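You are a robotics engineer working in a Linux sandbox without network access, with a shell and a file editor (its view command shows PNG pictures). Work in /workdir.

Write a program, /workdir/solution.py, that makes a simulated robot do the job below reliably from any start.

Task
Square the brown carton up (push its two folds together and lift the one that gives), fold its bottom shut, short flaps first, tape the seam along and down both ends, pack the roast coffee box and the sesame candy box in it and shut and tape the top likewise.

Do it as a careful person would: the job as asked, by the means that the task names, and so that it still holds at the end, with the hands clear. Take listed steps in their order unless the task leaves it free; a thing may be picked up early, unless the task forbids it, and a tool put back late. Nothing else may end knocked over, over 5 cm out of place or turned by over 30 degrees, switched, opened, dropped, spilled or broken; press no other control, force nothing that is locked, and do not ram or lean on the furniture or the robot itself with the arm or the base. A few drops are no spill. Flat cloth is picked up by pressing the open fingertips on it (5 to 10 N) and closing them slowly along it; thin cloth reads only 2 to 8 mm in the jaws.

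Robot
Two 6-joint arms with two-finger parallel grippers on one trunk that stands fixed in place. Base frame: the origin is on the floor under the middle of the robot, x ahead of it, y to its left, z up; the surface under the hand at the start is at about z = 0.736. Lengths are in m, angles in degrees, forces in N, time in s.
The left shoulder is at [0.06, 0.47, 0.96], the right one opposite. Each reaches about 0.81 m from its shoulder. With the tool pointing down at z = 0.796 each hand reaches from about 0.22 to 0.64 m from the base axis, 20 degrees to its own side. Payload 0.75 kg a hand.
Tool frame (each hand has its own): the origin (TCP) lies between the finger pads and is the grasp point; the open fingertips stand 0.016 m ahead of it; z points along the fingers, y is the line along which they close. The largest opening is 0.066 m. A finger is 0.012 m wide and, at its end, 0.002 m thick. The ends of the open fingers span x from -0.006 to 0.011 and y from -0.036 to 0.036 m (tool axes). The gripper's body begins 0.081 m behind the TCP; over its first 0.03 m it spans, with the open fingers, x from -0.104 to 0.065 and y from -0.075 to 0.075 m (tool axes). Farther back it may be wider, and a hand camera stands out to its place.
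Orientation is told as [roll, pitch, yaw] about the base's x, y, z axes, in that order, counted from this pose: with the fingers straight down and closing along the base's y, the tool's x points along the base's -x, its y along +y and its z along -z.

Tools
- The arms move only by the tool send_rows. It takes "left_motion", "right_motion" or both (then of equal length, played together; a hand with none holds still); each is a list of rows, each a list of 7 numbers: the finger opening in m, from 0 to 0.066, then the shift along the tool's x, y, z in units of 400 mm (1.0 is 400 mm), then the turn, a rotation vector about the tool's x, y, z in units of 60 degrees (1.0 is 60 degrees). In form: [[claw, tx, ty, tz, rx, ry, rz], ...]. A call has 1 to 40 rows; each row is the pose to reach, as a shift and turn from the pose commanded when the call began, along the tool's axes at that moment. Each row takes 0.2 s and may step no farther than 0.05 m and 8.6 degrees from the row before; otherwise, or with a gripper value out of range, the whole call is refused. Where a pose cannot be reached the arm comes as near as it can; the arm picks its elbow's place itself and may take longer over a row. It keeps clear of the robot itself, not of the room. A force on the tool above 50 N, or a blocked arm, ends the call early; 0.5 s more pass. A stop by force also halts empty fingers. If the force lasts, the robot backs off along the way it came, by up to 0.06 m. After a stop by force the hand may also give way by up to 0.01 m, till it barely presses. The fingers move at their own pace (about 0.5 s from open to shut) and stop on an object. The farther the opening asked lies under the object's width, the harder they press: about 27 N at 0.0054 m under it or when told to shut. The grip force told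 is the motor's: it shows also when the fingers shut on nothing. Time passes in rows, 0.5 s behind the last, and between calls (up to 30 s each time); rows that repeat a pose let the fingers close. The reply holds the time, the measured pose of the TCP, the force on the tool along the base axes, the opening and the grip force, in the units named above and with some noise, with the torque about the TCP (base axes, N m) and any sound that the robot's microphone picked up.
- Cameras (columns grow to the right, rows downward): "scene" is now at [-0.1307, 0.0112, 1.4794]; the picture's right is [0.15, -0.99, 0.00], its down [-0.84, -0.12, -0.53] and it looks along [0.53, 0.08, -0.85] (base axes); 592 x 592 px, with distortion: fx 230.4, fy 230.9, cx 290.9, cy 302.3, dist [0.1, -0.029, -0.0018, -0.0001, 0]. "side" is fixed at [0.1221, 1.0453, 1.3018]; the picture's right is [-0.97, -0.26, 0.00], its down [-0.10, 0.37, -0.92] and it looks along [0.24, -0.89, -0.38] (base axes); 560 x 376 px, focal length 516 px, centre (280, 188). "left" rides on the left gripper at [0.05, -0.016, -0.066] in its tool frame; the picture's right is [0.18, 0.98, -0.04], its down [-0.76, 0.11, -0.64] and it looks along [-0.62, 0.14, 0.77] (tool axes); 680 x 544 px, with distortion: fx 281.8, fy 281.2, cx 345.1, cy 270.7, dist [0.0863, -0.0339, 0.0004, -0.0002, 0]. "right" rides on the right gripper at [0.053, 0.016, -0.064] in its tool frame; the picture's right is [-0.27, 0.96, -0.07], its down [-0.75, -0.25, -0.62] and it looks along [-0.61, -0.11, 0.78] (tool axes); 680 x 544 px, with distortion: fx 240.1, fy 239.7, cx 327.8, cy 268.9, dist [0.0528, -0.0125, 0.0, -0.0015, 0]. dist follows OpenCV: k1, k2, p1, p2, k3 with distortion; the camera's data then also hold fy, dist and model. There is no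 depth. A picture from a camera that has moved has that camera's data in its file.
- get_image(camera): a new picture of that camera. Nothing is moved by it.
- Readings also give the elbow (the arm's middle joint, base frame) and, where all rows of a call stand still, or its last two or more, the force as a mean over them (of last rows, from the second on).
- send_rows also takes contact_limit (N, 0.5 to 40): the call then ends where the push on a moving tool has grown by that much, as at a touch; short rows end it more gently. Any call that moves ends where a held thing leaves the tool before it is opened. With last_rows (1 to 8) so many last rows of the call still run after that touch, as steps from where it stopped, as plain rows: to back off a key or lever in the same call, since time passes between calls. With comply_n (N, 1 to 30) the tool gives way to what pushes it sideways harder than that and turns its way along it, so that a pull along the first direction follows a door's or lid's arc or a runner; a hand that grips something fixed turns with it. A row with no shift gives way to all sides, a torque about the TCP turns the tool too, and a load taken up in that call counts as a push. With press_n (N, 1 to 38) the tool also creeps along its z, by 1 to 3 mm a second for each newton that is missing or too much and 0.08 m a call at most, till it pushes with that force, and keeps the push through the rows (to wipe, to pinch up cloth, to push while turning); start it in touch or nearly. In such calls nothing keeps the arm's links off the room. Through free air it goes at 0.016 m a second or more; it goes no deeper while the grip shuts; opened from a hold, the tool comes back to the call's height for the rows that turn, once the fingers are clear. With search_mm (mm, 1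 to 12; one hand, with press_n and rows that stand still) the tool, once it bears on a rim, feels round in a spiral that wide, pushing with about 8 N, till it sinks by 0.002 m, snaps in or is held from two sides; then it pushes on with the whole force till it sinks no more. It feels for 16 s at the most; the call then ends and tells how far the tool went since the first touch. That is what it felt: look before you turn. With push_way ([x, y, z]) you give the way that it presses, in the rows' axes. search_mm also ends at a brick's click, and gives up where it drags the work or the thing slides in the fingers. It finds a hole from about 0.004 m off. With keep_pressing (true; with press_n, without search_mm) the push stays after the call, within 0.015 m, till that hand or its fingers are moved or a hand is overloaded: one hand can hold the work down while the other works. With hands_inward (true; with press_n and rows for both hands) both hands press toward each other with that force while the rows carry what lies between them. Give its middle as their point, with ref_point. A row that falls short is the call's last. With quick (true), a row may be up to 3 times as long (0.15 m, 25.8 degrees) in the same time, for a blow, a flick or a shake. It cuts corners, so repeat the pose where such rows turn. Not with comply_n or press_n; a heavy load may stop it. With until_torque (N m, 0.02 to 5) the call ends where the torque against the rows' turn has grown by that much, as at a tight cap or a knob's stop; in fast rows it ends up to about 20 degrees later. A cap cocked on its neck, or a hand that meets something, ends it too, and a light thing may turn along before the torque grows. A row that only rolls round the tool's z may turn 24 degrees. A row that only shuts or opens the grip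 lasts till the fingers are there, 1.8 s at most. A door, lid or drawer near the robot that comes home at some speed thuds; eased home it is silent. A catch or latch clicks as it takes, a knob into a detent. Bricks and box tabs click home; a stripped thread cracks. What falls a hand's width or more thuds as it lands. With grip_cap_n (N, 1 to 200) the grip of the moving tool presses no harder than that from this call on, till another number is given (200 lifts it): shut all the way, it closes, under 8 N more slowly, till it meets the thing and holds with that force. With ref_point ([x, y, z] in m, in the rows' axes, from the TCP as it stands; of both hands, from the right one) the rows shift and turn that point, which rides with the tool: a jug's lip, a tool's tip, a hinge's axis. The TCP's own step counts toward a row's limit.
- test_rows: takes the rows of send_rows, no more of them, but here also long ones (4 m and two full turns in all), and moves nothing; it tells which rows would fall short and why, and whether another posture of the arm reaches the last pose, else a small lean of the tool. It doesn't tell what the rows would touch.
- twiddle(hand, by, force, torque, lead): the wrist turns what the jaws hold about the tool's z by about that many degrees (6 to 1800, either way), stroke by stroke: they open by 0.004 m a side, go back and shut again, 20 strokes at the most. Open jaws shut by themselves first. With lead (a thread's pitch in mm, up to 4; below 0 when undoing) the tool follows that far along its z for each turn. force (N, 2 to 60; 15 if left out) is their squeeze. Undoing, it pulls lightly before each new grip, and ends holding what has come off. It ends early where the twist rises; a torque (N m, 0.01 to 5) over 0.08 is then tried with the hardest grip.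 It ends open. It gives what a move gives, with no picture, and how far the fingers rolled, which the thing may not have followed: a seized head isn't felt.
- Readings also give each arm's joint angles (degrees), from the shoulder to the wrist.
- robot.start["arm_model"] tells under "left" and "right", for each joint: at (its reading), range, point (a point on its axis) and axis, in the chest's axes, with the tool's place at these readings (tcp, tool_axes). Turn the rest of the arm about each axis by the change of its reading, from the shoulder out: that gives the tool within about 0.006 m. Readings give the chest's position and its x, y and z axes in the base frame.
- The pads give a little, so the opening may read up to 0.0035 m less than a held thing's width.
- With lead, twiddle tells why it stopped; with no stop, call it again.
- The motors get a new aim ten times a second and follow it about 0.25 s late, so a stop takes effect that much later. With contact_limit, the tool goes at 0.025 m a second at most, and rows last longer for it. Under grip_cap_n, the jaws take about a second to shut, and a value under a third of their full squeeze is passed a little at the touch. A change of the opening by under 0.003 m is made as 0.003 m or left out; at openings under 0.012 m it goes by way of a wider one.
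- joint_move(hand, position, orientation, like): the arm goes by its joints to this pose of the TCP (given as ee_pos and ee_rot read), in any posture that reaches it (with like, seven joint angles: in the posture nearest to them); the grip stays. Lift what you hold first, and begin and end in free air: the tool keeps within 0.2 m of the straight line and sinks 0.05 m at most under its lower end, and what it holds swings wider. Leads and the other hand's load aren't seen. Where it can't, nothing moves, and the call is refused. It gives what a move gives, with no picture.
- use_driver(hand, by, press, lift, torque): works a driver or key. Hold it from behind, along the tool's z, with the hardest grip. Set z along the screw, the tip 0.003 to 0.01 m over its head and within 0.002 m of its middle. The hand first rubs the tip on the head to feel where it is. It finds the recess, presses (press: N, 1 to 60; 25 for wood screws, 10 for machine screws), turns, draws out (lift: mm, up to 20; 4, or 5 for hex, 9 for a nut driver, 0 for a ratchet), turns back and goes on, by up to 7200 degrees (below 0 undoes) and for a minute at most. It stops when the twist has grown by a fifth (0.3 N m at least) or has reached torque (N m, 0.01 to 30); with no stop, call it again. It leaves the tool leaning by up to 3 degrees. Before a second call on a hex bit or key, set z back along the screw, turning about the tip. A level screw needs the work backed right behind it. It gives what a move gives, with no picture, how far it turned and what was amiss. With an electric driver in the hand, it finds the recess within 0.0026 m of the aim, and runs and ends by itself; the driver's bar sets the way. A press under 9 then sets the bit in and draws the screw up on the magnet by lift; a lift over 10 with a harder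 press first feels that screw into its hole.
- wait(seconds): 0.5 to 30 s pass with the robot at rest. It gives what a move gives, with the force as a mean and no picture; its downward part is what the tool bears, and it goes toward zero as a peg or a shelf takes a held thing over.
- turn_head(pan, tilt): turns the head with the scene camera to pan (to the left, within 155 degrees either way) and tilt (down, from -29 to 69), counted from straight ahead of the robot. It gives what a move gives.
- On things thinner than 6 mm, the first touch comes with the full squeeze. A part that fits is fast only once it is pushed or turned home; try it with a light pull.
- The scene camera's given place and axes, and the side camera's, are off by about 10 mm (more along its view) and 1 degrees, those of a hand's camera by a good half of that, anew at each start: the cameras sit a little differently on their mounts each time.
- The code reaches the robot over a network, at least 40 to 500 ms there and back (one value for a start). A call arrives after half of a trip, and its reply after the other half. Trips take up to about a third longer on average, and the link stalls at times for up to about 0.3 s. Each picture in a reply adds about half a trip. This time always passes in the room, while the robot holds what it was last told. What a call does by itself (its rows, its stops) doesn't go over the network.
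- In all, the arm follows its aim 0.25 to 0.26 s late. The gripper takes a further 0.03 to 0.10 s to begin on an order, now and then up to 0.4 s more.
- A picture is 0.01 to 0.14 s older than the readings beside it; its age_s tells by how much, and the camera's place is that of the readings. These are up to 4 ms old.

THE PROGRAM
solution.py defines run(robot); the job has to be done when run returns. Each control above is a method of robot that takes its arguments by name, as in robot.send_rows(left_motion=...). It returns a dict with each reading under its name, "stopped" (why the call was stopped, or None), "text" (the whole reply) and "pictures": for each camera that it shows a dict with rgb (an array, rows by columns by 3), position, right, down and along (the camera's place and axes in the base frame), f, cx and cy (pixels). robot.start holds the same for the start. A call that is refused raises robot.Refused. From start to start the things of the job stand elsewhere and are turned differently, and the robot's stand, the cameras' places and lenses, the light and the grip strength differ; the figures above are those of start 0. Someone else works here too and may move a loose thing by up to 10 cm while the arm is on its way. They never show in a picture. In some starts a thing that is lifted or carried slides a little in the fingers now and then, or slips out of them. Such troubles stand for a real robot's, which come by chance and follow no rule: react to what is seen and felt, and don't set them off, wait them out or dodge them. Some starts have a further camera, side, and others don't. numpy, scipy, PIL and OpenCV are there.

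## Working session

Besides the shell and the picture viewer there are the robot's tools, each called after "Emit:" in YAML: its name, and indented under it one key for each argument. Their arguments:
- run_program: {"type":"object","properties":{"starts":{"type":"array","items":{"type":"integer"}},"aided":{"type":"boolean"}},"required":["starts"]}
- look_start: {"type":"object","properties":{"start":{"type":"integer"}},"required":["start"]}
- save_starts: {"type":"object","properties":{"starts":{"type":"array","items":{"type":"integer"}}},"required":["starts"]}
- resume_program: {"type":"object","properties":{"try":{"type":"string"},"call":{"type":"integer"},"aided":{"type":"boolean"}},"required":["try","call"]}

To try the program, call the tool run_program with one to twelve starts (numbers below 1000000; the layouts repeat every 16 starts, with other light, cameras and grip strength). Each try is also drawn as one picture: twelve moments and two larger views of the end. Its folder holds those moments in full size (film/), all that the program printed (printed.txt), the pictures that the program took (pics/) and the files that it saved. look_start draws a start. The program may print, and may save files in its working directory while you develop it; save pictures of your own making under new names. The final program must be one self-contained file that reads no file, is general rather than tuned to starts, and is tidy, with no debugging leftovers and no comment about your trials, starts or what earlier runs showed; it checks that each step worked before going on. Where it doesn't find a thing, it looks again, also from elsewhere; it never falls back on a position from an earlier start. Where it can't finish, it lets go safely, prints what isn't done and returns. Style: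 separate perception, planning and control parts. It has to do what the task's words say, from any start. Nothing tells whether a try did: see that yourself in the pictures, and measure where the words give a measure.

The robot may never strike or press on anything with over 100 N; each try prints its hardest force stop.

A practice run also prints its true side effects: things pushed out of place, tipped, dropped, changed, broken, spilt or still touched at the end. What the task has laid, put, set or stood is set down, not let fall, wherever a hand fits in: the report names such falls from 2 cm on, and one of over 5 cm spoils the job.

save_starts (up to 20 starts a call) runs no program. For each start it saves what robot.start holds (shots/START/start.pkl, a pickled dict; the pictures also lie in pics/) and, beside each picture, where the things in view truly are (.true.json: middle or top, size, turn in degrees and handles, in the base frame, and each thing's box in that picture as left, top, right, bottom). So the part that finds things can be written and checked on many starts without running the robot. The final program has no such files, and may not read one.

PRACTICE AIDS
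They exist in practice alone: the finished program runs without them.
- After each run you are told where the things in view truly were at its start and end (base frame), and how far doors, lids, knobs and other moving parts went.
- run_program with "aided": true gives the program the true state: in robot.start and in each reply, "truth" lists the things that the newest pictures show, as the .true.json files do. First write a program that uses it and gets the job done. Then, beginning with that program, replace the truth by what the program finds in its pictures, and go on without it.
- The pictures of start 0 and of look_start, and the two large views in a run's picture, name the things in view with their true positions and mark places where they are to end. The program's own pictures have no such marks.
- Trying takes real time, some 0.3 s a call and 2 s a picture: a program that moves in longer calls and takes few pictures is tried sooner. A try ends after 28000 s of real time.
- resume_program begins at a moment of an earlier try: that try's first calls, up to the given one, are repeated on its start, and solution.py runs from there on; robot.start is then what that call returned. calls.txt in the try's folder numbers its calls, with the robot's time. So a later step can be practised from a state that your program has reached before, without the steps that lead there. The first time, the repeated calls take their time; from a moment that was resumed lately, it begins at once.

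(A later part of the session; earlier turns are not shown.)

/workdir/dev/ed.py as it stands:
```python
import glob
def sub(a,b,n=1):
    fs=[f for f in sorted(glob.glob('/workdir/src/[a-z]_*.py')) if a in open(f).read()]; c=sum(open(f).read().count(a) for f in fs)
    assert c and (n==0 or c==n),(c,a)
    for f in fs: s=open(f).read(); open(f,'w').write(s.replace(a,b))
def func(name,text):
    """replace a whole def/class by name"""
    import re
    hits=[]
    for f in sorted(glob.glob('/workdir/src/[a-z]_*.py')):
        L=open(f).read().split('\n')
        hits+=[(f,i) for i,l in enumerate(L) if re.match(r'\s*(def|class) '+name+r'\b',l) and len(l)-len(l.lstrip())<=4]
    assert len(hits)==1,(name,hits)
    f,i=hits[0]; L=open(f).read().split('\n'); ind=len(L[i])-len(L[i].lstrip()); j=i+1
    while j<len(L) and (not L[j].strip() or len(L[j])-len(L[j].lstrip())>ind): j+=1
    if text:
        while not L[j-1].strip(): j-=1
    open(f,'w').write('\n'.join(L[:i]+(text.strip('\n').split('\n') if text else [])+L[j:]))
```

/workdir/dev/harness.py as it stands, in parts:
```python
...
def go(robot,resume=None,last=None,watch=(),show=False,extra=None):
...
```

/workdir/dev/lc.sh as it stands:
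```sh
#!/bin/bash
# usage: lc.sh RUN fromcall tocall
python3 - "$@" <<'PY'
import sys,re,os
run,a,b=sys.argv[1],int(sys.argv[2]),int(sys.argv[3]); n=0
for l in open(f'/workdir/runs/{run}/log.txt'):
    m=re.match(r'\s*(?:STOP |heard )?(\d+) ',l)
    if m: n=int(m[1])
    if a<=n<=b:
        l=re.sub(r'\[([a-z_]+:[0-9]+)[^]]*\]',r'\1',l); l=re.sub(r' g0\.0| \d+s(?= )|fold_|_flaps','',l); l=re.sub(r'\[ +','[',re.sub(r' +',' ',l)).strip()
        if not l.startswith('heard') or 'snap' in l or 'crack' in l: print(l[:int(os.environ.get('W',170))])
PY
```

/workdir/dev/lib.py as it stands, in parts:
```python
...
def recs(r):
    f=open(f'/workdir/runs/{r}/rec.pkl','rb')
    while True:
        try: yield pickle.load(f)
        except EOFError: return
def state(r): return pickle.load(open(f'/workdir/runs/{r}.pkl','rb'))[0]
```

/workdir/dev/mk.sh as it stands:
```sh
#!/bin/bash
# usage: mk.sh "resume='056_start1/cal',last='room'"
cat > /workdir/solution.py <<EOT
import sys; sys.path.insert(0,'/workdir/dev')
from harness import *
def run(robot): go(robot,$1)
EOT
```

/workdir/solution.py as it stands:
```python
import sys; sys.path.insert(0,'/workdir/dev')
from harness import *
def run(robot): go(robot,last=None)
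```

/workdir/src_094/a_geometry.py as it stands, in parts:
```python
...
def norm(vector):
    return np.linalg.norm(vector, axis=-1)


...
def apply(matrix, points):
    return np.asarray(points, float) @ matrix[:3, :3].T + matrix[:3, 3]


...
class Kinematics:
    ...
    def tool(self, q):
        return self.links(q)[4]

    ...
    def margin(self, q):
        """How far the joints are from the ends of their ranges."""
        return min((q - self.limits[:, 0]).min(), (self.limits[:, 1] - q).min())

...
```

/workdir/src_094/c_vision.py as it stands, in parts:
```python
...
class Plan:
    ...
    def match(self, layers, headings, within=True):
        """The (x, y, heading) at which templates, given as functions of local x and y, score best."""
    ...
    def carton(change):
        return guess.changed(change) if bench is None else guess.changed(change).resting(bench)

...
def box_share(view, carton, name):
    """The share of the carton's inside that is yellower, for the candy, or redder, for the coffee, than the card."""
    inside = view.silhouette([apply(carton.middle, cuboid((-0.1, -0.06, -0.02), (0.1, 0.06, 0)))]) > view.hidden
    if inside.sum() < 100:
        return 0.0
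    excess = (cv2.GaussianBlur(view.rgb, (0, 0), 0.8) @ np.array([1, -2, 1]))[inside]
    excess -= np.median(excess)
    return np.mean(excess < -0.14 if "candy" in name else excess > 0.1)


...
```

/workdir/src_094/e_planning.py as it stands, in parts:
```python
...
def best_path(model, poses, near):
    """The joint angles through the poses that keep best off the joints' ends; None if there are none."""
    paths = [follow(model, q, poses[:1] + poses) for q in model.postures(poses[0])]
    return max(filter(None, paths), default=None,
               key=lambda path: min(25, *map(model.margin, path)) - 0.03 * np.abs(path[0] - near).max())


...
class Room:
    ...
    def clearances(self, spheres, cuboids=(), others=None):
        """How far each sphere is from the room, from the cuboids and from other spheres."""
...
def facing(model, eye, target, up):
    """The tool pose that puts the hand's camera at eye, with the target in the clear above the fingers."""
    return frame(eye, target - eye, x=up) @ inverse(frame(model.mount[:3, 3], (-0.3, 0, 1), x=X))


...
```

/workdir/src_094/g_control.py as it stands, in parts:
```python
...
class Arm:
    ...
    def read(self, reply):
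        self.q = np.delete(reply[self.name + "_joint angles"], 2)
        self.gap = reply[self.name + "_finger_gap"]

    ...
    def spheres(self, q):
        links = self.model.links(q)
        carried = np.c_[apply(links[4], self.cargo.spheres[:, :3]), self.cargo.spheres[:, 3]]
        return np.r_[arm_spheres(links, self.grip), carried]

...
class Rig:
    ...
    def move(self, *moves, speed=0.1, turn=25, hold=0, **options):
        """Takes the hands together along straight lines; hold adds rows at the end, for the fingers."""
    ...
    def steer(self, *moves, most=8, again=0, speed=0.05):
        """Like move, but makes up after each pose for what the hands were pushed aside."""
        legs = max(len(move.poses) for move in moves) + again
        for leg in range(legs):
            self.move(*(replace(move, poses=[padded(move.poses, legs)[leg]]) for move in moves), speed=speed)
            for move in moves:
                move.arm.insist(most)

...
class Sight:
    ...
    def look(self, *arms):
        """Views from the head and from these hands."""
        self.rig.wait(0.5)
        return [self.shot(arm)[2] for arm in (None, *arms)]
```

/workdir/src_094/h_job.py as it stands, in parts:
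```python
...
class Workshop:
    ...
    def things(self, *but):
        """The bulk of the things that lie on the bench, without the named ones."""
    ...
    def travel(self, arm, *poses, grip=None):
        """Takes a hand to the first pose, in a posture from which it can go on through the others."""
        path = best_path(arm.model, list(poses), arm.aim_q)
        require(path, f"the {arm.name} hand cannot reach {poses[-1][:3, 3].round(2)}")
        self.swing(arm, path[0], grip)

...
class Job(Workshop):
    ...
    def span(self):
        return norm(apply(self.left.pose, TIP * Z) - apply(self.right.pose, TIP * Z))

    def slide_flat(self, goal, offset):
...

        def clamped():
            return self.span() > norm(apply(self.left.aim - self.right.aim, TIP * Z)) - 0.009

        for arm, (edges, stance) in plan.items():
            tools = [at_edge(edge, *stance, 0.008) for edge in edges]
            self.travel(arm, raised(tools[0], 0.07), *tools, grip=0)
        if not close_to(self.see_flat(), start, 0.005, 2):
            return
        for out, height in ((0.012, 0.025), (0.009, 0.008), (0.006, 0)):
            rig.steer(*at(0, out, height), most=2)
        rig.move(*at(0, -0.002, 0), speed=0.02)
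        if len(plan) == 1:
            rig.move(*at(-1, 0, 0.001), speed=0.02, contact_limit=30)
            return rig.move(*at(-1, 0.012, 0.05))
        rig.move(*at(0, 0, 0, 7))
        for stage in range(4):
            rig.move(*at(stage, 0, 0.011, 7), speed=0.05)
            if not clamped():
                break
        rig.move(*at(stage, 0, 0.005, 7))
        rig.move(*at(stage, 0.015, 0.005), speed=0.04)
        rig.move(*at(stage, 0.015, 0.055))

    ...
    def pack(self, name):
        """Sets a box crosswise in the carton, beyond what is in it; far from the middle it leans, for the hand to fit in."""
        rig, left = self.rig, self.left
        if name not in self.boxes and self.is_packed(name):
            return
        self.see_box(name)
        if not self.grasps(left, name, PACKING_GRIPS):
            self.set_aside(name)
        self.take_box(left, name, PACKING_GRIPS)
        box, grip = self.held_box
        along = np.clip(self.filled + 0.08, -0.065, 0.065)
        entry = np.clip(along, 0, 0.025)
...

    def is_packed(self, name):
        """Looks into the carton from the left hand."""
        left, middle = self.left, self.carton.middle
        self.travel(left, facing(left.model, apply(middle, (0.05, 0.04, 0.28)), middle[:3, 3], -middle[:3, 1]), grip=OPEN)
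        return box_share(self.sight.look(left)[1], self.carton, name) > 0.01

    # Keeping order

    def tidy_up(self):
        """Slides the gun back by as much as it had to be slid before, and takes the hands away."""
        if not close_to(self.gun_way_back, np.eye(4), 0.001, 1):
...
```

```bash
cd /workdir; W=170 dev/lc.sh 094_start60 136 190 | grep -v "see_flat\|swing" | cut -c1-140;  W=170 dev/lc.sh 094_start60 303 321 | grep -v "see_flat\|swing" | cut -c1-140; grep -n "def at_edge" -B12 -A75 src/f_poses.py | sed -n 1,10p >/dev/null; python3 - <<'E'
import re
s=open('/workdir/src/f_poses.py').read()
for n in ('fingertips','at_edge','flat_middle','flat_edges','edge_stances','stances','sliding_plan','pushing_plan'):
    m=re.search(r'def '+n+r'\b.*?\n\n\n',s,re.S)
    if m: print(m[0][:-2])
print(re.findall(r'def (\w+)',s))
E
```

```text
136 slide_flat:287 l [401 16 767] lag[3 4 -3] F[0 4 -3] | r [489 -237 760] lag[3 -3 1] F[1 -7 3]
137 slide_flat:289 l [399 18 775] lag[5 2 -1] F[1 2 -3] | r [488 -234 772] lag[4 -6 0] F[6 -3 -4]
138 slide_flat:289 l [353 51 774] lag[0 -2 0] F[2 -1 -4] | r [481 -184 772] lag[3 -8 0] F[-4 -7 1]
139 slide_flat:289 l [303 75 774] lag[0 -2 0] F[0 -1 -3] | r [471 -133 772] lag[4 -8 0] F[-4 -7 1]
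140 slide_flat:289 l [285 59 774] lag[1 -3 1] F[0 -1 -5] | r [487 -116 772] lag[5 -8 0] F[-3 -8 1]
141 slide_flat:292 l [284 62 765] lag[2 -5 3] F[-5 7 6] | r [488 -112 769] lag[4 -12 -3] F[5 -3 0]
142 slide_flat:293 l [274 67 769] lag[1 0 -1] F[3 -5 -3] | r [507 -134 767] lag[-3 0 -1] F[-9 -5 2]
143 slide_flat:294 l [275 65 820] lag[-1 1 -2] F[0 0 -3] | r [508 -133 820] lag[-4 -1 -4] F[2 0 -2]
150 slide_flat:282 l [546 112 783] lag[3 -2 4] F[-3 2 2] | r [286 -210 787] lag[0 1 0] F[-1 0 1]
151 slide_flat:282 l [547 110 769] lag[0 -2 2] F[-3 2 2] | r [290 -207 771] lag[-2 0 0] F[-2 -2 2]
152 slide_flat:282 l [544 105 762] lag[1 1 0] F[0 0 1] | r [291 -205 762] lag[-1 0 0] F[-1 -2 4]
153 slide_flat:283 l [541 98 767] lag[-2 2 -5] F[9 -5 -3] | r [293 -202 762] lag[3 3 0] F[-8 -11 12]
154 slide_flat:287 l [514 65 770] lag[27 36 -7] F[1 0 0] | r [302 -193 768] lag[-8 -7 -6] F[0 0 -2]
155 slide_flat:289 l [515 66 779] lag[26 35 -5] F[8 -6 -3] | r [300 -196 778] lag[-6 -5 -5] F[3 1 -4]
156 slide_flat:292 l [513 67 769] lag[27 34 -2] F[-5 3 4] | r [299 -195 771] lag[-4 -5 -3] F[0 -1 2]
157 slide_flat:293 l [556 114 769] lag[-5 -1 -2] F[-4 1 2] | r [283 -211 768] lag[2 -1 0] F[3 3 -2]
158 slide_flat:294 l [557 112 825] lag[-6 0 -7] F[2 0 -3] | r [284 -211 818] lag[0 -1 0] F[-1 0 -3]
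165 slide_flat:282 l [555 127 786] lag[2 0 2] F[-1 1 2] | r [301 -200 788] lag[0 1 0] F[-1 1 2]
166 slide_flat:282 l [555 124 771] lag[0 0 0] F[1 0 2] | r [307 -196 772] lag[-3 -1 -1] F[-3 -3 1]
167 slide_flat:282 l [552 122 762] lag[1 0 1] F[-4 3 2] | r [305 -194 763] lag[0 0 0] F[-2 -3 2]
168 slide_flat:283 l [550 114 769] lag[-2 2 -5] F[8 -4 -3] | r [310 -188 763] lag[0 0 1] F[-2 -2 1]
169 slide_flat:287 l [525 82 770] lag[24 35 -6] F[0 0 -1] | r [315 -185 769] lag[-6 -5 -5] F[1 0 -3]
170 slide_flat:289 l [526 83 780] lag[24 34 -6] F[8 -6 -4] | r [314 -185 780] lag[-5 -5 -6] F[4 2 -4]
171 slide_flat:292 l [526 83 773] lag[24 34 -5] F[1 0 0] | r [311 -186 771] lag[-2 -3 -2] F[-2 -2 3]
172 slide_flat:293 l [563 130 772] lag[-5 -2 -4] F[-8 4 2] | r [297 -202 768] lag[2 0 0] F[3 3 -3]
173 slide_flat:294 l [565 129 826] lag[-6 -1 -8] F[1 0 -2] | r [299 -201 818] lag[0 0 0] F[0 0 -3]
180 slide_flat:282 l [556 135 786] lag[2 -1 3] F[-3 2 2] | r [307 -196 788] lag[1 1 1] F[0 1 2]
181 slide_flat:282 l [555 133 770] lag[2 -2 3] F[-4 3 2] | r [311 -191 774] lag[-2 -1 -1] F[-2 -2 3]
182 slide_flat:282 l [555 130 763] lag[1 -1 2] F[-1 1 2] | r [311 -189 764] lag[0 0 1] F[-3 -2 2]
183 slide_flat:283 l [552 121 769] lag[-2 2 -5] F[8 -3 -3] | r [317 -183 764] lag[-1 0 0] F[-4 -3 1]
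184 slide_flat:287 l [529 90 773] lag[23 35 -8] F[1 0 0] | r [322 -179 771] lag[-7 -5 -7] F[1 -1 -2]
185 slide_flat:289 l [527 92 779] lag[24 32 -3] F[5 -2 -3] | r [320 -178 782] lag[-6 -6 -6] F[2 2 -4]
186 slide_flat:292 l [528 92 772] lag[24 33 -3] F[-2 1 1] | r [319 -180 773] lag[-4 -5 -4] F[-1 -2 3]
187 slide_flat:293 l [565 137 772] lag[-5 -1 -3] F[-9 3 1] | r [306 -197 770] lag[0 1 0] F[4 1 -4]
188 slide_flat:294 l [566 137 826] lag[-6 -1 -6] F[-1 0 -4] | r [306 -196 821] lag[0 -1 -1] F[-1 -1 -3]
308 slide_flat:282 l [581 223 783] lag[1 -1 2] F[-2 0 1] | r [339 -107 785] lag[0 1 1] F[1 0 2]
309 slide_flat:282 l [581 221 770] lag[-1 -1 -1] F[1 0 2] | r [344 -103 771] lag[-3 -1 -2] F[-2 -3 2]
310 slide_flat:282 l [577 217 760] lag[1 1 1] F[1 0 2] | r [345 -103 762] lag[-2 1 0] F[-2 -2 3]
311 slide_flat:283 l [574 210 764] lag[-1 1 -3] F[11 -6 -3] | r [346 -94 761] lag[2 -1 0] F[-2 -4 2]
312 slide_flat:287 l [576 208 766] lag[-2 5 -5] F[3 8 0] | r [346 -93 763] lag[0 -4 -2] F[-3 -6 -3]
313 slide_flat:289 l [576 206 776] lag[-2 7 -5] F[14 1 -2] | r [346 -93 774] lag[1 -3 -2] F[0 -2 -5]
314 slide_flat:289 l [510 173 772] lag[5 7 -1] F[11 -1 -4] | r [332 -160 772] lag[5 0 0] F[1 0 -4]
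315 slide_flat:289 l [448 138 772] lag[5 6 -1] F[8 0 -3] | r [324 -218 771] lag[4 -1 1] F[1 -3 -4]
316 slide_flat:289 l [421 148 772] lag[4 4 -1] F[7 1 -4] | r [356 -224 771] lag[2 -2 1] F[-5 -7 1]
317 slide_flat:292 l [418 150 763] lag[6 2 2] F[1 5 2] | r [356 -224 765] lag[2 -3 1] F[-5 -6 2]
318 slide_flat:293 l [429 167 768] lag[-2 0 -3] F[5 -4 -3] | r [353 -241 766] lag[2 0 0] F[4 2 -3]
319 slide_flat:294 l [429 166 820] lag[-2 1 -4] F[0 -1 -4] | r [353 -241 816] lag[2 0 1] F[0 0 -4]
def fingertips(position, z, x):
    return frame(position, z, x=x) @ shift(-0.0025, 0, -TIP)

def at_edge(edge, way, along, outward, out=0.0):
    """Shut fingertips beside an edge, just over the bench; the hand leans so far along the edge and away from it."""
    return leaning(edge, (0, out + 0.003, 0.001 + 0.007 * sin(along)), way * along, outward, x=way * X)

def flat_middle(base):
    return base @ shift(WIDTH / 2)

def sliding_plan(models, room, things, start, goal):
    """How the hands slide the flat carton between them, all or part of its way: (edges, stance) for each."""
    way, turn = (flat_middle(goal) - flat_middle(start))[:3, 3], wrap(heading(goal) - heading(start))
    sides = sorted((0, 90, 180, 270), key=lambda side: -sin(heading(start) + side + turn / 4))[:2]
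    best, plan = LEAST_MERIT, None
    for (shifted, turned), side, along in product(((1, 1), (1, 0.5), (0.5, 0.25)), sides, (0, -0.04, 0.04, -0.07, 0.07)):
        if best > -2 - 4 * (1 - turned):
            break
        bases = flat_way(start, way * shifted, turn * turned)
        ways = [[flat_edge(base, side + flip, along * cos(flip)) for base in bases] for flip in (0, 180)]
        merits, stances = zip(*(edge_stance(model, room, things, edges) for model, edges in zip(models.values(), ways)))
        if min(merits) - 4 * (1 - turned) > best:
            best, plan = min(merits) - 4 * (1 - turned), dict(zip(models, zip(ways, stances)))
    return plan

def pushing_plan(models, room, things, start, goal):
    """How one hand pushes the flat carton a little nearer to its goal."""
    way = (flat_middle(goal) - flat_middle(start))[:3, 3]
    outward = {side: flat_edge(start, side, 0)[:3, 1] for side in (0, 90, 180, 270)}
    for side, (hand, model) in product(sorted(outward, key=lambda side: outward[side] @ way)[:2], models.items()):
        push = outward[side] * np.clip(outward[side] @ way, -0.08, -0.02)
        edges = [flat_edge(base, side, 0) for base in flat_way(start, push, 0)]
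        merit, stance = edge_stance(model, room, things, edges)
        if merit > LEAST_MERIT:
            return {hand: (edges, stance)}
    return None

['raised', 'backed', 'fingertips', 'flat_middle', 'flat_edge', 'at_edge', 'at_left_fold', 'at_right_fold', 'pinching', 'leaning', 'on_flap', 'on_near_flap', 'on_far_flap', 'on_short_flaps', 'by_corner', 'by_edge', 'on_right_flap', 'on_left_flap', 'astride_seam', 'beside_seam', 'rolling', 'clamping', 'box_grip', 'low_spheres', '__init__', 'grazing', 'gun_places', 'gun_stroke', 'on_gun', 'edge_stance', 'flat_way', 'sliding_plan', 'pushing_plan', 'parking_places', 'relay_places', 'box_grasps']
```

```bash
cd /workdir/dev && cat > edgestat.py <<'E'
import glob,re,sys
for d in sorted(sum((glob.glob('/workdir/runs/'+a) for a in sys.argv[1:]),[])):
    L=open(d+'/log.txt').read().split('\n'); out=[]
    for name in ('slide_flat','squeeze_folds'):
        rows=[(int(m[1]),[[int(x) for x in g.split()] for g in re.findall(r'lag\[([^]]*)\]',l)],[[int(x) for x in g.split()] for g in re.findall(r'F\[([^]]*)\]',l)]) for l in L for m in [re.match(r'\s+\d+ \d+s \['+name+r':(\d+)',l)] if m]
        G=[]
        for r in rows:
            if not G or r[0]<G[-1][-1][0]: G.append([])
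            G[-1].append(r)
        s=name[:2]+':'
        for g in G:
            lines=sorted({r[0] for r in g}); k=lines[1 if name=='slide_flat' else 2]; i=[r[0] for r in g].index(k)
            s+=' '+','.join(str(x[2]) for x in g[i][1])+'/'+','.join(str(x[2]) for x in g[min(i+1,len(g)-1)][1])+f'({len(g)-i},{max(abs(v) for r in g[:i+1] for f in r[2] for v in f)}N)'
        out.append(s)
    print(d[14:],' | '.join(out)[:260])
E
python3 edgestat.py '088*' '092*' '094*'
```

```text
088_start32 sl: 0,0/1,0(9,8N) | sq: 0,1/0,1(4,5N)
088_start36 sl: 0,1/1,1(9,11N) | sq: -1,0/-1,0(4,19N)
088_start41 sl: -1,-3/-2,-2(9,9N) | sq: 0,0/0,0(4,7N)
088_start44 sl: 1,0/0,0(9,10N) 0,1/-7,0(9,9N) -3,-1/-3,-3(9,26N) | sq: -1,0/-1,0(5,10N)
088_start46 sl: 1,0/-1,1(9,6N) | sq: 0,1/0,0(4,6N)
088_start48 sl: | sq:
088_start52 sl: 0,0/1,0(7,9N) 1,0/1,-1(9,9N) | sq: -1,0/-1,0(5,6N)
088_start57 sl: 0,-5/-2,-4(9,9N) | sq: -1,0/-2,1(4,9N)
092_start44 sl: 1,0/0,-1(9,10N) 0,0/-5,0(9,6N) -5,-1/-7,-4(6,27N) -3,0/-6,-6(6,18N) -2,0/-2,1(9,9N) | sq: -1,0/-1,0(7,5N)
092_start48 sl: | sq:
092_start49 sl: 1,0/1,1(9,6N) | sq: 0,0/0,0(5,6N)
092_start50 sl: 2,1/0,1(9,8N) | sq: 0,0/-1,1(5,10N)
092_start51 sl: 0,1/2,0(9,10N) | sq: 0,0/0,1(4,4N)
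092_start53 sl: -2,1/-3,0(9,8N) | sq: 0,0/0,1(4,6N)
092_start54 sl: -2,0/-1,0(9,9N) | sq: -2,1/-3,1(5,13N)
092_start55 sl: -1,1/-11,1(6,8N) 0,0/-1,-1(9,6N) | sq: 1,1/0,1(5,4N)
092_start56 sl: 0,1/1,1(9,8N) | sq: 0,0/-1,1(4,7N)
092_start58 sl: 0,0/-2,0(9,4N) | sq: 0,0/0,0(5,4N)
094_start48 sl: 0,1/2,0(9,8N) | sq: 1,0/1,0(5,4N)
094_start58 sl: 0,0/-2,0(9,4N) | sq: 0,1/0,1(4,4N)
094_start59 sl: 0,1/-1,1(9,10N) | sq: 1,1/0,0(4,5N)
094_start60 sl: 0,-1/-3,0(9,8N) -1,1/-3,1(9,7N) -5,0/-7,-6(6,12N) -5,1/-6,-5(6,8N) -5,0/-8,-7(6,8N) -5,0/-6,-1(6,14N) -4,1/-6,-7(6,10N) -3,0/-4,-1(6,10N) -3,0/-5,-5(6,10N) -4,0/-3,-1(6,8N) -3,0/-5,-7(6,5N) -2,0/-2,-2(6,10N) -3,0/-5,-2(9,11N) | sq: 0,0/0,1(5,4N)
094_start61 sl: 1,-2/0,-2(9,5N) | sq: 0,1/0,0(5,5N)
094_start62 sl: 0,0/-3,0(9,6N) | sq: 0,1/0,2(4,5N)
094_start63 sl: 1,0/0,0(9,5N) | sq: 1,0/0,-1(4,7N)
094_start67 sl: 0,1/1,1(9,7N) | sq: 0,-1/0,0(4,9N)
094_start72 sl: -1,0/-1,0(9,7N) | sq: 0,0/0,0(5,6N)
094_start73 sl: 0,-2/-1,-2(9,10N) | sq: -1,0/-1,0(4,14N)
```

```bash
cd /workdir/dev && python3 - <<'E'
from ed import *
sub('''        for out, height in ((0.012, 0.025), (0.009, 0.008), (0.006, 0)):
            rig.steer(*at(0, out, height), most=2)
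''','''        for out, height in ((0.015, 0.025), (0.015, 0.01), (0.014, 0.003), (0.01, 0.002), (0.006, 0.001), (0.002, 0)):
            rig.steer(*at(0, out, height), most=3)
''')
func('is_packed','''
    def is_packed(self, name):
        """Looks into the carton from the left hand, from more than one side because the boxes are glossy."""
        left, middle = self.left, self.carton.middle
        for eye in ((0.05, 0.04, 0.28), (0.13, 0.04, 0.26), (-0.05, 0.05, 0.28)):
            self.travel(left, facing(left.model, apply(middle, eye), middle[:3, 3], -middle[:3, 1]), grip=OPEN)
            if box_share(self.sight.look(left)[1], self.carton, name) > 0.012:
                return True
        return False
''')
sub("excess < -0.14 if","excess < -0.13 if")
E
cd ..; grep ^done runs/094_start60/log.txt runs/094_start67/log.txt | tr '\n' ' ' | sed 's/runs.094_start..\/log.txt://g'; dev/mk.sh "resume='094_start60/room',last='open'"
```

```text
done cal: call 60 t=103 done places: call 67 t=110 done room1: call 87 t=140 done room: call 107 t=166 done open: call 343 t=474 done stand: call 360 t=505 done square: call 377 t=543 done fold: call 471 t=682 done tape: call 540 t=791 done turn: call 561 t=830 done splay: call 579 t=872 done coffee: call 616 t=924 done candy: call 649 t=969 done fold2: call 740 t=1096 done tape2: call 808 t=1206 done park: call 811 t=1212 done cal: call 60 t=102 done places: call 69 t=111 done room1: call 89 t=139 done room: call 109 t=164 done open: call 150 t=223 done stand: call 167 t=253 done square: call 184 t=291 done fold: call 281 t=437 done tape: call 349 t=544 done turn: call 370 t=584 done splay: call 389 t=630 done coffee: call 422 t=676 done candy: call 465 t=738 done fold2: call 556 t=868 done tape2: call 624 t=977 done park: call 627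 t=982 
```

Emit:
resume_program:
  try: "094_start60"
  call: 107
  aided: true

```text
start 60: the program ran to its end; ended at 326 s after 124 calls; force stops 0; side effects: gift carton right is still touched; gift carton back is still touched; picture: runs/095_start60/film.png
truly, at the start (base frame, m): roast coffee box middle [0.406, 0.014, 0.776], turned 104.0 degrees; brown carton inside top [0.577, -0.158, 0.824], turned 177.0 degrees; sesame candy box middle [0.517, 0.035, 0.766], turned 172.0 degrees; yellow lantern pane middle [0.485, 0.833, 0.806], turned -89.0 degrees; red lantern pane middle [0.542, 0.834, 0.806], turned -89.0 degrees; brown carton right wall middle [0.39, -0.194, 0.75], turned to 2.0 degrees (shut 90.0, open 0.0); brown carton back wall middle [0.425, -0.196, 0.756], turned to 178.0 degrees (shut 90.0, open 0.0); brown carton right bottom flap middle [0.394, -0.109, 0.75], turned to -0.0 degrees (shut 90.0, open 0.0); brown carton back bottom flap middle [0.429, -0.107, 0.756], turned to 0.0 degrees (shut 90.0, open 0.0); brown carton right top flap middle [0.386, -0.279, 0.75], turned to -0.0 degrees (shut 90.0, open 0.0); brown carton back top flap middle [0.421, -0.284, 0.756], turned to 0.0 degrees (shut 90.0, open 0.0); green lantern pane middle [0.596, 0.835, 0.806], turned -89.0 degrees; red lantern pane middle [0.48, 0.933, 0.806], turned -89.0 degrees; pine pane holder middle [0.54, 0.884, 0.758], turned -89.0 degrees; green lantern pane middle [0.537, 0.934, 0.806], turned -89.0 degrees; yellow lantern pane middle [0.595, 0.935, 0.806], turned -89.0 degrees
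truly, at the end (base frame, m): brown carton middle [0.395, 0.041, 0.747], turned -100.0 degrees; roast coffee box middle [0.623, 0.337, 0.776], turned 167.0 degrees; brown carton inside top [0.351, 0.048, 0.824], turned -100.0 degrees; sesame candy box middle [0.353, 0.34, 0.766], turned 156.0 degrees; brown carton right wall middle [0.377, -0.068, 0.824], turned to 91.4 degrees (shut 90.0, open 0.0); brown carton left wall middle [0.414, 0.153, 0.824], turned to 91.4 degrees (shut 90.0, open 0.0); brown carton right top flap middle [0.461, -0.082, 0.824], turned to 0.3 degrees (shut 90.0, open 0.0); brown carton left top flap middle [0.498, 0.138, 0.824], turned to -0.0 degrees (shut 90.0, open 0.0); brown carton back wall middle [0.396, 0.044, 0.901], turned to 88.6 degrees (shut 90.0, open 0.0); brown carton right bottom flap middle [0.293, -0.053, 0.824], turned to 0.5 degrees (shut 90.0, open 0.0); brown carton left bottom flap middle [0.331, 0.167, 0.824], turned to -0.2 degrees (shut 90.0, open 0.0); brown carton back top flap middle [0.484, 0.029, 0.901], turned to -0.0 degrees (shut 90.0, open 0.0); brown carton back bottom flap middle [0.308, 0.059, 0.901], turned to -0.5 degrees (shut 90.0, open 0.0); brown carton front top flap middle [0.483, 0.026, 0.747], turned to 0.4 degrees (shut 90.0, open 0.0); brown carton front bottom flap middle [0.308, 0.055, 0.748], turned to 0.6 degrees (shut 90.0, open 0.0); paper paste jar middle [0.847, 0.359, 0.781], turned -80.0 degrees
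truly, parts that move: brown carton right wall turns from 90 (shut) to 0 (open) degrees: 2 at the start, 2 to 91.9 on the way, 91.4 at the end; brown carton back wall turns from 90 (shut) to 0 (open) degrees: 178 at the start, 88.1 to 178 on the way, 88.6 at the end; brown carton right bottom flap turns from 90 (shut) to 0 (open) degrees: -0 at the start, -0.1 to 0.5 on the way, 0.5 at the end; brown carton back bottom flap turns from 90 (shut) to 0 (open) degrees: 0 at the start, -0.9 to 0.3 on the way, -0.5 at the end; brown carton right top flap turns from 90 (shut) to 0 (open) degrees: -0 at the start, -0 to 0.4 on the way, 0.3 at the end; brown carton back top flap turns from 90 (shut) to 0 (open) degrees: 0 at the start, -0.6 to 0.2 on the way, -0 at the end; brown carton front bottom flap turns from 90 (shut) to 0 (open) degrees: 0 at the start, 0 to 0.6 on the way, 0.6 at the end; brown carton front top flap turns from 90 (shut) to 0 (open) degrees: 0 at the start, 0 to 0.5 on the way, 0.4 at the end
resumed dq [np.float64(0.0), np.float64(0.0)]
reached open 231 326.4
```

```bash
cd /workdir; python3 dev/edgestat.py '095*'; cat > solution.py <<'E'
import sys; sys.path.insert(0,'/workdir/dev')
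from harness import *
def ex(J):
    left,middle=J.left,J.carton.middle
    for eye in ((0.05, 0.04, 0.28), (0.13, 0.04, 0.26), (-0.05, 0.05, 0.28)):
        J.travel(left, facing(left.model, apply(middle, eye), middle[:3, 3], -middle[:3, 1]), grip=OPEN)
        v=J.sight.look(left)[1]; print(eye,[lib.box_share(v,J.carton,n) for n in BOX_SIZES])
def run(robot): go(robot,resume='094_start67/candy',last='candy',extra=ex)
E
```

```text
095_start60 sl: -1,-2/-2,-2(9,9N) 0,0/-2,0(9,6N) 3,0/2,-1(6,7N) 2,0/4,-1(7,8N) 4,0/3,-1(9,8N) | sq: 0,0/0,0(5,5N)
```

Emit:
resume_program:
  try: "094_start67"
  call: 465
  aided: true

```text
start 67: the program crashed; ended at 741 s after 4 calls; force stops 0; side effects: none; picture: runs/096_start67/film.png
truly, at the start (base frame, m): brown carton middle [0.497, 0.006, 0.736], turned -99.0 degrees; roast coffee box middle [0.394, 0.18, 0.766], turned 160.0 degrees; brown carton inside top [0.453, 0.013, 0.813], turned -99.0 degrees; sesame candy box middle [0.571, 0.158, 0.755], turned 174.0 degrees; brown carton back bottom flap middle [0.386, -0.128, 0.745], turned to 0.0 degrees (shut 90.0, open 0.0); brown carton back wall middle [0.473, -0.142, 0.745], turned to 178.0 degrees (shut 90.0, open 0.0); brown carton front bottom flap middle [0.41, 0.02, 0.736], turned to 0.0 degrees (shut 90.0, open 0.0); brown carton left bottom flap middle [0.419, 0.054, 0.742], turned to 0.0 degrees (shut 90.0, open 0.0); brown carton left wall middle [0.503, 0.041, 0.742], turned to 2.0 degrees (shut 90.0, open 0.0); brown carton back top flap middle [0.561, -0.156, 0.745], turned to 0.0 degrees (shut 90.0, open 0.0); brown carton front top flap middle [0.585, -0.008, 0.736], turned to 0.0 degrees (shut 90.0, open 0.0); brown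 carton left top flap middle [0.587, 0.027, 0.742], turned to 0.0 degrees (shut 90.0, open 0.0)
truly, at the end (base frame, m): brown carton middle [0.35, -0.018, 0.787], turned 156.0 degrees; roast coffee box middle [0.322, 0.084, 0.773], turned 69.0 degrees; brown carton inside top [0.381, 0.052, 0.742], turned 156.0 degrees; sesame candy box middle [0.397, 0.051, 0.761], turned 65.0 degrees; brown carton back top flap middle [0.41, 0.133, 0.875], turned to -12.6 degrees (shut 90.0, open 0.0); brown carton left top flap middle [0.481, 0.008, 0.872], turned to 0.0 degrees (shut 90.0, open 0.0); brown carton right top flap middle [0.276, 0.099, 0.872], turned to -0.2 degrees (shut 90.0, open 0.0); brown carton back wall middle [0.406, 0.125, 0.787], turned to 92.6 degrees (shut 90.0, open 0.0); brown carton front top flap middle [0.339, -0.044, 0.863], turned to -47.7 degrees (shut 90.0, open 0.0); brown carton left wall middle [0.481, 0.008, 0.787], turned to 87.4 degrees (shut 90.0, open 0.0); brown carton right wall middle [0.276, 0.099, 0.787], turned to 87.4 degrees (shut 90.0, open 0.0); brown carton back bottom flap middle [0.391, 0.09, 0.736], turned to 90.1 degrees (shut 90.0, open 0.0); brown carton left bottom flap middle [0.445, 0.022, 0.74], turned to 89.8 degrees (shut 90.0, open 0.0); brown carton front bottom flap middle [0.366, 0.017, 0.736], turned to 90.1 degrees (shut 90.0, open 0.0); brown carton right bottom flap middle [0.312, 0.085, 0.74], turned to 89.8 degrees (shut 90.0, open 0.0); red tape gun middle [0.552, -0.416, 0.763], turned -26.0 degrees
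truly, parts that move: brown carton back bottom flap turns from 90 (shut) to 0 (open) degrees: 0 at the start, -24.9 to 90.6 on the way, 90.1 at the end; brown carton back wall turns from 90 (shut) to 0 (open) degrees: 178 at the start, 45 to 178 on the way, 92.6 at the end; brown carton front bottom flap turns from 90 (shut) to 0 (open) degrees: 0 at the start, -82.9 to 90.3 on the way, 90.1 at the end; brown carton left bottom flap turns from 90 (shut) to 0 (open) degrees: 0 at the start, -5.1 to 104.4 on the way, 89.8 at the end; brown carton left wall turns from 90 (shut) to 0 (open) degrees: 2 at the start, 2 to 135 on the way, 87.4 at the end; brown carton back top flap turns from 90 (shut) to 0 (open) degrees: 0 at the start, -26.3 to 3.6 on the way, -12.6 at the end; brown carton front top flap turns from 90 (shut) to 0 (open) degrees: 0 at the start, -83.2 to 2.2 on the way, -47.7 at the end; brown carton left top flap turns from 90 (shut) to 0 (open) degrees: 0 at the start, 0 to 0 on the way, 0 at the end
resumed dq [np.float64(0.0), np.float64(0.0)]
reached  465 738.3
(0.05, 0.04, 0.28) [0.02432143946325099, 0.3320372064653858]
Traceback (most recent call last):
  File "solution.py", line 8, in run
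    def run(robot): go(robot,resume='094_start67/candy',last='candy',extra=ex)
                    ~~^^^^^^^^^^^^^^^^^^^^^^^^^^^^^^^^^^^^^^^^^^^^^^^^^^^^^^^^
  File "/workdir/dev/harness.py", line 114, in go
    if extra: extra(J)
              ~~~~~^^^
  File "solution.py", line 6, in ex
    J.travel(left, facing(left.model, apply(middle, eye), middle[:3, 3], -middle[:3, 1]), grip=OPEN)
    ~~~~~~~~^^^^^^^^^^^^^^^^^^^^^^^^^^^^^^^^^^^^^^^^^^^^^^^^^^^^^^^^^^^^^^^^^^^^^^^^^^^^^^^^^^^^^^^^
  File "/workdir/src/h_job.py", line 132, in travel
    require(path, f"the {arm.name} hand cannot reach {poses[-1][:3, 3].round(2)}")
    ~~~~~~~^^^^^^^^^^^^^^^^^^^^^^^^^^^^^^^^^^^^^^^^^^^^^^^^^^^^^^^^^^^^^^^^^^^^^^^
  File "/workdir/src/h_job.py", line 20, in require
    raise Failure(complaint)
lib.Failure: the left hand cannot reach [0.48 0.08 0.97]
```

```bash
cd /workdir; W=170 dev/lc.sh 095_start60 150 212 | grep -v "swing\|slide_flat:2[67]. \[" | cut -c1-130; cd dev; cat > _a.py <<'E'
from harness import *
import glob
for eye in ((0.05, 0.04, 0.28), (0.1, 0.04, 0.26),(0.09,0.06,0.25), (-0.05, 0.05, 0.28),(-0.1,0.04,0.28),(0,0.11,0.28),(-0.02,-0.02,0.26)):
    o=[]
    for f in sorted(glob.glob('/workdir/runs/09[24]*/candy.pkl')):
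        J=state(f[14:-4]); m=J.carton.middle
        p=best_path(J.left.model,[facing(J.left.model, apply(m, eye), m[:3, 3], -m[:3, 1])],PARKED)
        o.append(p and (int(J.left.model.margin(p[0])),int(1e3*J.room.clearances(J.left.spheres(p[0]),J.things()).min())))
    print(eye,o.count(None),[min(x[i] for x in o if x) for i in (0,1)] if any(o) else '')
E
python3 _a.py; python3 - <<'E'
import re
s=open('/workdir/src/f_poses.py').read()
for n in ('flat_edge','edge_stance','flat_way'):
    m=re.search(r'def '+n+r'\b.*?\n\n\n',s,re.S)
    if m: print(m[0][:-2])
E
```

```text
151 see_flat lay_out:300 [0.436 0.034 0.742] -131.4 sup [0.99, 0.91] 0.2s
156 slide_flat:282 l [571 87 787] lag[2 -1 2] F[-1 1 2] | r [302 -228 787] lag[1 0 0] F[1 1 3]
157 slide_flat:282 l [570 89 770] lag[2 -2 4] F[-7 5 3] | r [300 -230 771] lag[2 2 1] F[-2 -1 3]
158 slide_flat:282 l [573 87 764] lag[-1 -2 3] F[3 -2 0] | r [306 -226 766] lag[-2 -1 -1] F[-2 -1 2]
159 slide_flat:282 l [568 80 763] lag[1 2 3] F[2 0 1] | r [307 -224 765] lag[-1 0 0] F[-2 -2 2]
160 slide_flat:282 l [566 80 762] lag[0 0 3] F[5 -3 2] | r [308 -221 764] lag[0 0 0] F[-2 -2 1]
161 slide_flat:282 l [566 80 761] lag[-3 -4 3] F[6 -4 4] | r [311 -219 762] lag[0 0 1] F[-2 -2 1]
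162 slide_flat:283 l [565 80 761] lag[-4 -7 3] F[1 2 1] | r [314 -215 762] lag[0 0 0] F[-3 -3 2]
163 slide_flat:287 l [558 71 761] lag[4 4 2] F[6 5 0] | r [316 -214 763] lag[-3 -3 -1] F[-3 -6 -4]
164 slide_flat:289 l [559 68 780] lag[3 7 -5] F[14 -2 -3] | r [313 -215 774] lag[-1 -2 -1] F[0 -3 -5]
165 slide_flat:292 l [557 68 770] lag[5 7 -1] F[6 4 2] | r [312 -216 767] lag[1 0 1] F[-5 -6 2]
166 slide_flat:293 l [575 88 771] lag[-3 -1 -2] F[-4 4 1] | r [301 -227 768] lag[1 -1 0] F[2 2 -3]
167 slide_flat:294 l [576 87 826] lag[-4 0 -7] F[0 0 -2] | r [302 -227 818] lag[0 -1 0] F[0 0 -4]
169 see_flat lay_out:300 [0.433 0.029 0.742] -132.1 sup [0.98, 0.95] 0.3s
174 slide_flat:282 l [568 81 786] lag[1 -1 3] F[1 -2 2] | r [294 -232 788] lag[2 1 0] F[1 1 2]
175 slide_flat:282 l [569 81 774] lag[0 0 1] F[1 -1 2] | r [295 -233 772] lag[1 2 1] F[-2 -1 2]
176 slide_flat:282 l [566 80 766] lag[2 0 1] F[-3 2 1] | r [299 -230 767] lag[-3 0 0] F[-3 -1 2]
177 slide_flat:282 l [566 78 765] lag[0 -1 2] F[-3 2 1] | r [300 -226 765] lag[0 -1 0] F[-2 -2 2]
178 slide_flat:282 l [563 75 764] lag[1 -1 2] F[-8 6 2] | r [302 -225 765] lag[0 1 0] F[-3 -2 2]
179 slide_flat:282 l [561 70 763] lag[-1 1 2] F[2 -1 -1] | r [306 -221 763] lag[-1 0 0] F[-2 -2 2]
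180 slide_flat:283 l [559 69 763] lag[-1 -1 2] F[8 -6 -2] | r [307 -218 764] lag[0 0 0] F[-2 -2 3]
181 slide_flat:287 l [556 64 761] lag[4 5 4] F[12 1 -2] | r [308 -218 764] lag[-2 -2 -1] F[-3 -5 0]
182 slide_flat:289 l [557 62 783] lag[2 8 -7] F[14 -2 -3] | r [307 -219 775] lag[-1 -1 -1] F[0 -3 -5]
183 slide_flat:289 l [538 89 780] lag[3 7 -4] F[12 0 -4] | r [346 -232 775] lag[1 -2 0] F[-7 -6 2]
184 slide_flat:292 l [537 90 771] lag[5 7 -2] F[4 5 3] | r [346 -232 769] lag[0 -2 0] F[-6 -5 3]
185 slide_flat:293 l [552 112 771] lag[-2 -3 -1] F[6 -3 -3] | r [338 -245 769] lag[1 -2 -1] F[3 1 -2]
186 slide_flat:294 l [556 110 828] lag[-6 0 -8] F[0 0 -3] | r [338 -246 819] lag[1 -1 -1] F[0 1 -4]
188 see_flat lay_out:300 [0.423 0.031 0.742] -122.1 sup [0.98, 0.92] 0.3s
193 slide_flat:282 l [525 125 785] lag[1 0 2] F[0 -1 1] | r [306 -233 790] lag[1 1 -1] F[1 1 1]
194 slide_flat:282 l [524 127 769] lag[2 -1 3] F[-5 4 2] | r [305 -234 773] lag[3 2 1] F[-2 -1 3]
195 slide_flat:282 l [525 125 763] lag[1 -1 2] F[-8 5 1] | r [310 -231 768] lag[-1 -1 -1] F[-3 -1 3]
196 slide_flat:282 l [524 120 763] lag[0 1 0] F[-5 3 2] | r [312 -229 767] lag[-2 1 0] F[-2 -2 3]
197 slide_flat:282 l [523 118 762] lag[-1 0 1] F[3 -1 1] | r [313 -226 765] lag[0 1 0] F[-3 -3 1]
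198 slide_flat:282 l [519 115 758] lag[0 -1 4] F[5 -2 2] | r [314 -221 764] lag[0 -1 0] F[-2 -1 3]
199 slide_flat:283 l [519 115 758] lag[-2 -4 4] F[4 -1 2] | r [317 -218 764] lag[0 0 0] F[-2 -1 2]
200 slide_flat:287 l [516 111 759] lag[3 1 3] F[2 8 0] | r [317 -217 765] lag[-1 -3 -1] F[-3 -5 0]
201 slide_flat:289 l [516 109 776] lag[2 4 -3] F[9 2 -4] | r [316 -218 776] lag[0 -2 -1] F[0 -5 -4]
202 slide_flat:289 l [500 124 777] lag[2 4 -4] F[10 0 -4] | r [344 -226 776] lag[-1 -2 0] F[-6 -6 2]
203 slide_flat:289 l [483 138 778] lag[0 3 -5] F[9 1 -4] | r [371 -228 776] lag[1 -4 -1] F[-5 -6 2]
204 slide_flat:289 l [457 147 776] lag[2 5 -3] F[7 2 -3] | r [396 -231 776] lag[1 -2 -1] F[-5 -6 1]
205 slide_flat:292 l [456 148 767] lag[4 4 0] F[-2 7 2] | r [398 -231 770] lag[-1 -2 -1] F[-4 -6 2]
206 slide_flat:293 l [465 167 771] lag[-2 -1 -4] F[5 -4 -4] | r [394 -246 771] lag[0 -2 -2] F[3 2 -3]
207 slide_flat:294 l [466 166 822] lag[-4 1 -5] F[-1 0 -3] | r [395 -246 820] lag[0 -1 -1] F[-1 1 -3]
209 see_flat lay_out:300 [0.398 0.039 0.742] -99.9 sup [0.97, 0.85] 0.2s
(0.05, 0.04, 0.28) 0 [26, 54]
(0.1, 0.04, 0.26) 18 
(0.09, 0.06, 0.25) 6 [10, 24]
(-0.05, 0.05, 0.28) 0 [59, 49]
(-0.1, 0.04, 0.28) 0 [63, 40]
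(0, 0.11, 0.28) 0 [45, 49]
(-0.02, -0.02, 0.26) 0 [47, 56]
def flat_edge(base, side, along):
    """A place on the flat carton's outline, with y pointing outward; side is that way's angle from the right fold."""
    reach = HALF_TUBE if side % 180 else (LENGTH + WIDTH) / 2
    return flat_middle(base) @ turn_z(side - 90) @ shift(along, reach, 0.003 if side else 0.008)

def edge_stance(model, room, things, edges):
    """The best stance, as (merit, the arguments of at_edge), in which a hand can go along with an edge."""
    best = (-np.inf, None)
    for stance in product((1, -1), (0, 20, 38), (25, 42, 5, -12)):
        merit = -0.05 * abs(stance[2] - 25) - 0.03 * stance[1]
        tools = [at_edge(edge, *stance, out=0.008) for edge in edges]
        path = merit > best[0] and best_path(model, [raised(tools[0], 0.07), *tools, raised(tools[-1], 0.05)], PARKED)
        if path and all(q[2] > 25 and abs(q[4]) > 12 and model.margin(q) > 6 for q in path):
            spheres = np.array([arm_spheres(model.links(q), 0.0) for q in path])
            fingers, rest = (part.reshape(-1, 4) for part in np.split(spheres, [FINGER_SPHERES], axis=1))
            gap = min(room.clearances(rest, things).min(), Plan.at(room.clear, fingers).min(),
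                      Plan.at(room.inside, edges[0][:3, 3])[0] - 0.01,
                      (cuboid_distances(fingers[:, :3], things) - fingers[:, 3]).min())
            best = max(best, (merit + 400 * min(gap - 0.008, 0), stance), key=lambda pair: pair[0])
    return best

def flat_way(start, way, turn):
    """The flat carton's poses as it is shifted and turned about its middle."""
    return [shift(*way * min(1, 1.5 * share)) @ flat_middle(start) @ turn_z(turn * share) @ shift(-WIDTH / 2)
            for share in np.linspace(0, 1, 4)]
```

```bash
cd /workdir/dev && python3 - <<'E'
from ed import *
sub("((0.05, 0.04, 0.28), (0.13, 0.04, 0.26), (-0.05, 0.05, 0.28))","((0.05, 0.04, 0.28), (0, 0.11, 0.28), (-0.05, 0.05, 0.28))")
sub('''        def clamped():
            return self.span() > norm(apply(self.left.aim - self.right.aim, TIP * Z)) - 0.009

''','')
sub('''        for stage in range(4):
            rig.move(*at(stage, 0, 0.011, 7), speed=0.05)
            if not clamped():
''','''        clamped_span = max(self.span(), norm(apply(self.left.aim - self.right.aim, TIP * Z)) - 0.008)
        for stage in range(4):
            rig.move(*at(stage, 0, 0.011, 7), speed=0.05)
            if self.span() < clamped_span - 0.009:
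''')
E
cat > _a.py <<'E'
from harness import *
import glob
for d in sorted(glob.glob('/workdir/runs/09[245]*')+glob.glob('/workdir/runs/088*')):
    r=d[14:]; J=state(r+'/cal') if os.path.exists(d+'/cal.pkl') else state('094_start60/cal')
    R={}
    for x in recs(r):
        if x['where'].startswith('slide_flat') and norm(x['push'])>6: R.setdefault(x['n'],{})[x['arm']]=x
    s='';last=0
    for n,p in R.items():
        if len(p)<2: continue
        sp=lambda k:norm(apply(J.left.model.tool(p['left'][k])-J.right.model.tool(p['right'][k]),TIP*Z))
        s+=(' |' if n>last+2 else '')+' %d'%round((sp('q')-sp('aim'))*1e3); last=n
    print(r,s[:150])
E
python3 _a.py
```

```text
088_start32  | 0 0 0 0 0 0
088_start36  | 5 4 2 0 0 0
088_start41  | 0 -1 0 -1 -1 -2
088_start44  | -2 -3 -4 -4 -4 -4 | -4 -5 -4 -4 -3 -4 | -5 -5 -6 -5 -5 -5
088_start46  | -5 -5 -5 -5 -4 -5
088_start48 
088_start52  | 2 0 -31 -33 | -2 -1 -3 -4 -4 -3
088_start57  | -2 -3 -3 -3 -3 -4
092_start44  | -2 -3 -4 -4 -3 -3 | -5 -5 -5 -3 -4 -4 | -16 -49 -47 | -30 -53 -50 | -5 -5 -5 -5 -4 -4
092_start48 
092_start49  | -4 -5 -5 -5 -5 -5
092_start50  | -1 -1 -2 -2 -2 -2
092_start51  | -2 -2 -2 -1 -2 -2
092_start53  | -1 -2 -1 -1 -2 -2
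092_start54  | -6 -7 -6 -7 -6 -6
092_start55  | -29 -28 -27 | -5 -6 -5 -5 -5 -5
092_start56  | -4 -4 -3 -3 -3 -3
092_start58  | -6 -6 -6 -6 -6 -6
094_start48  | 0 -1 0 -1 0 -1
094_start58  | -6 -6 -6 -6 -6 -6
094_start59  | -4 -4 -5 -5 -5 -5
094_start60  | -5 -5 -6 -6 -6 -6 | -7 -7 -7 -7 -6 -6 | -56 -52 -51 | -50 -49 -46 | -51 -50 -48 | -9 -51 -50 | -43 -44 -42 | -8 -49 -48 | -29 -45 -42 | -7 -44 -42 
094_start61  | -2 -3 -3 -3 -4 -4
094_start62  | -6 -6 -7 -7 -7 -6
094_start63  | -3 -2 -2 -2 -2 -2
094_start67  | 0 1 1 0 0 0
094_start72  | -5 -5 -5 -5 -5 -5
094_start73  | 0 -2 -1 -2 -2 -3
095_start60  | -5 -6 -6 -6 -6 -6 | -8 -9 -9 -8 -9 -8 | -10 -9 -8 | -9 -8 -10 -9 | -6 -6 -6 -6 -7 -7
```

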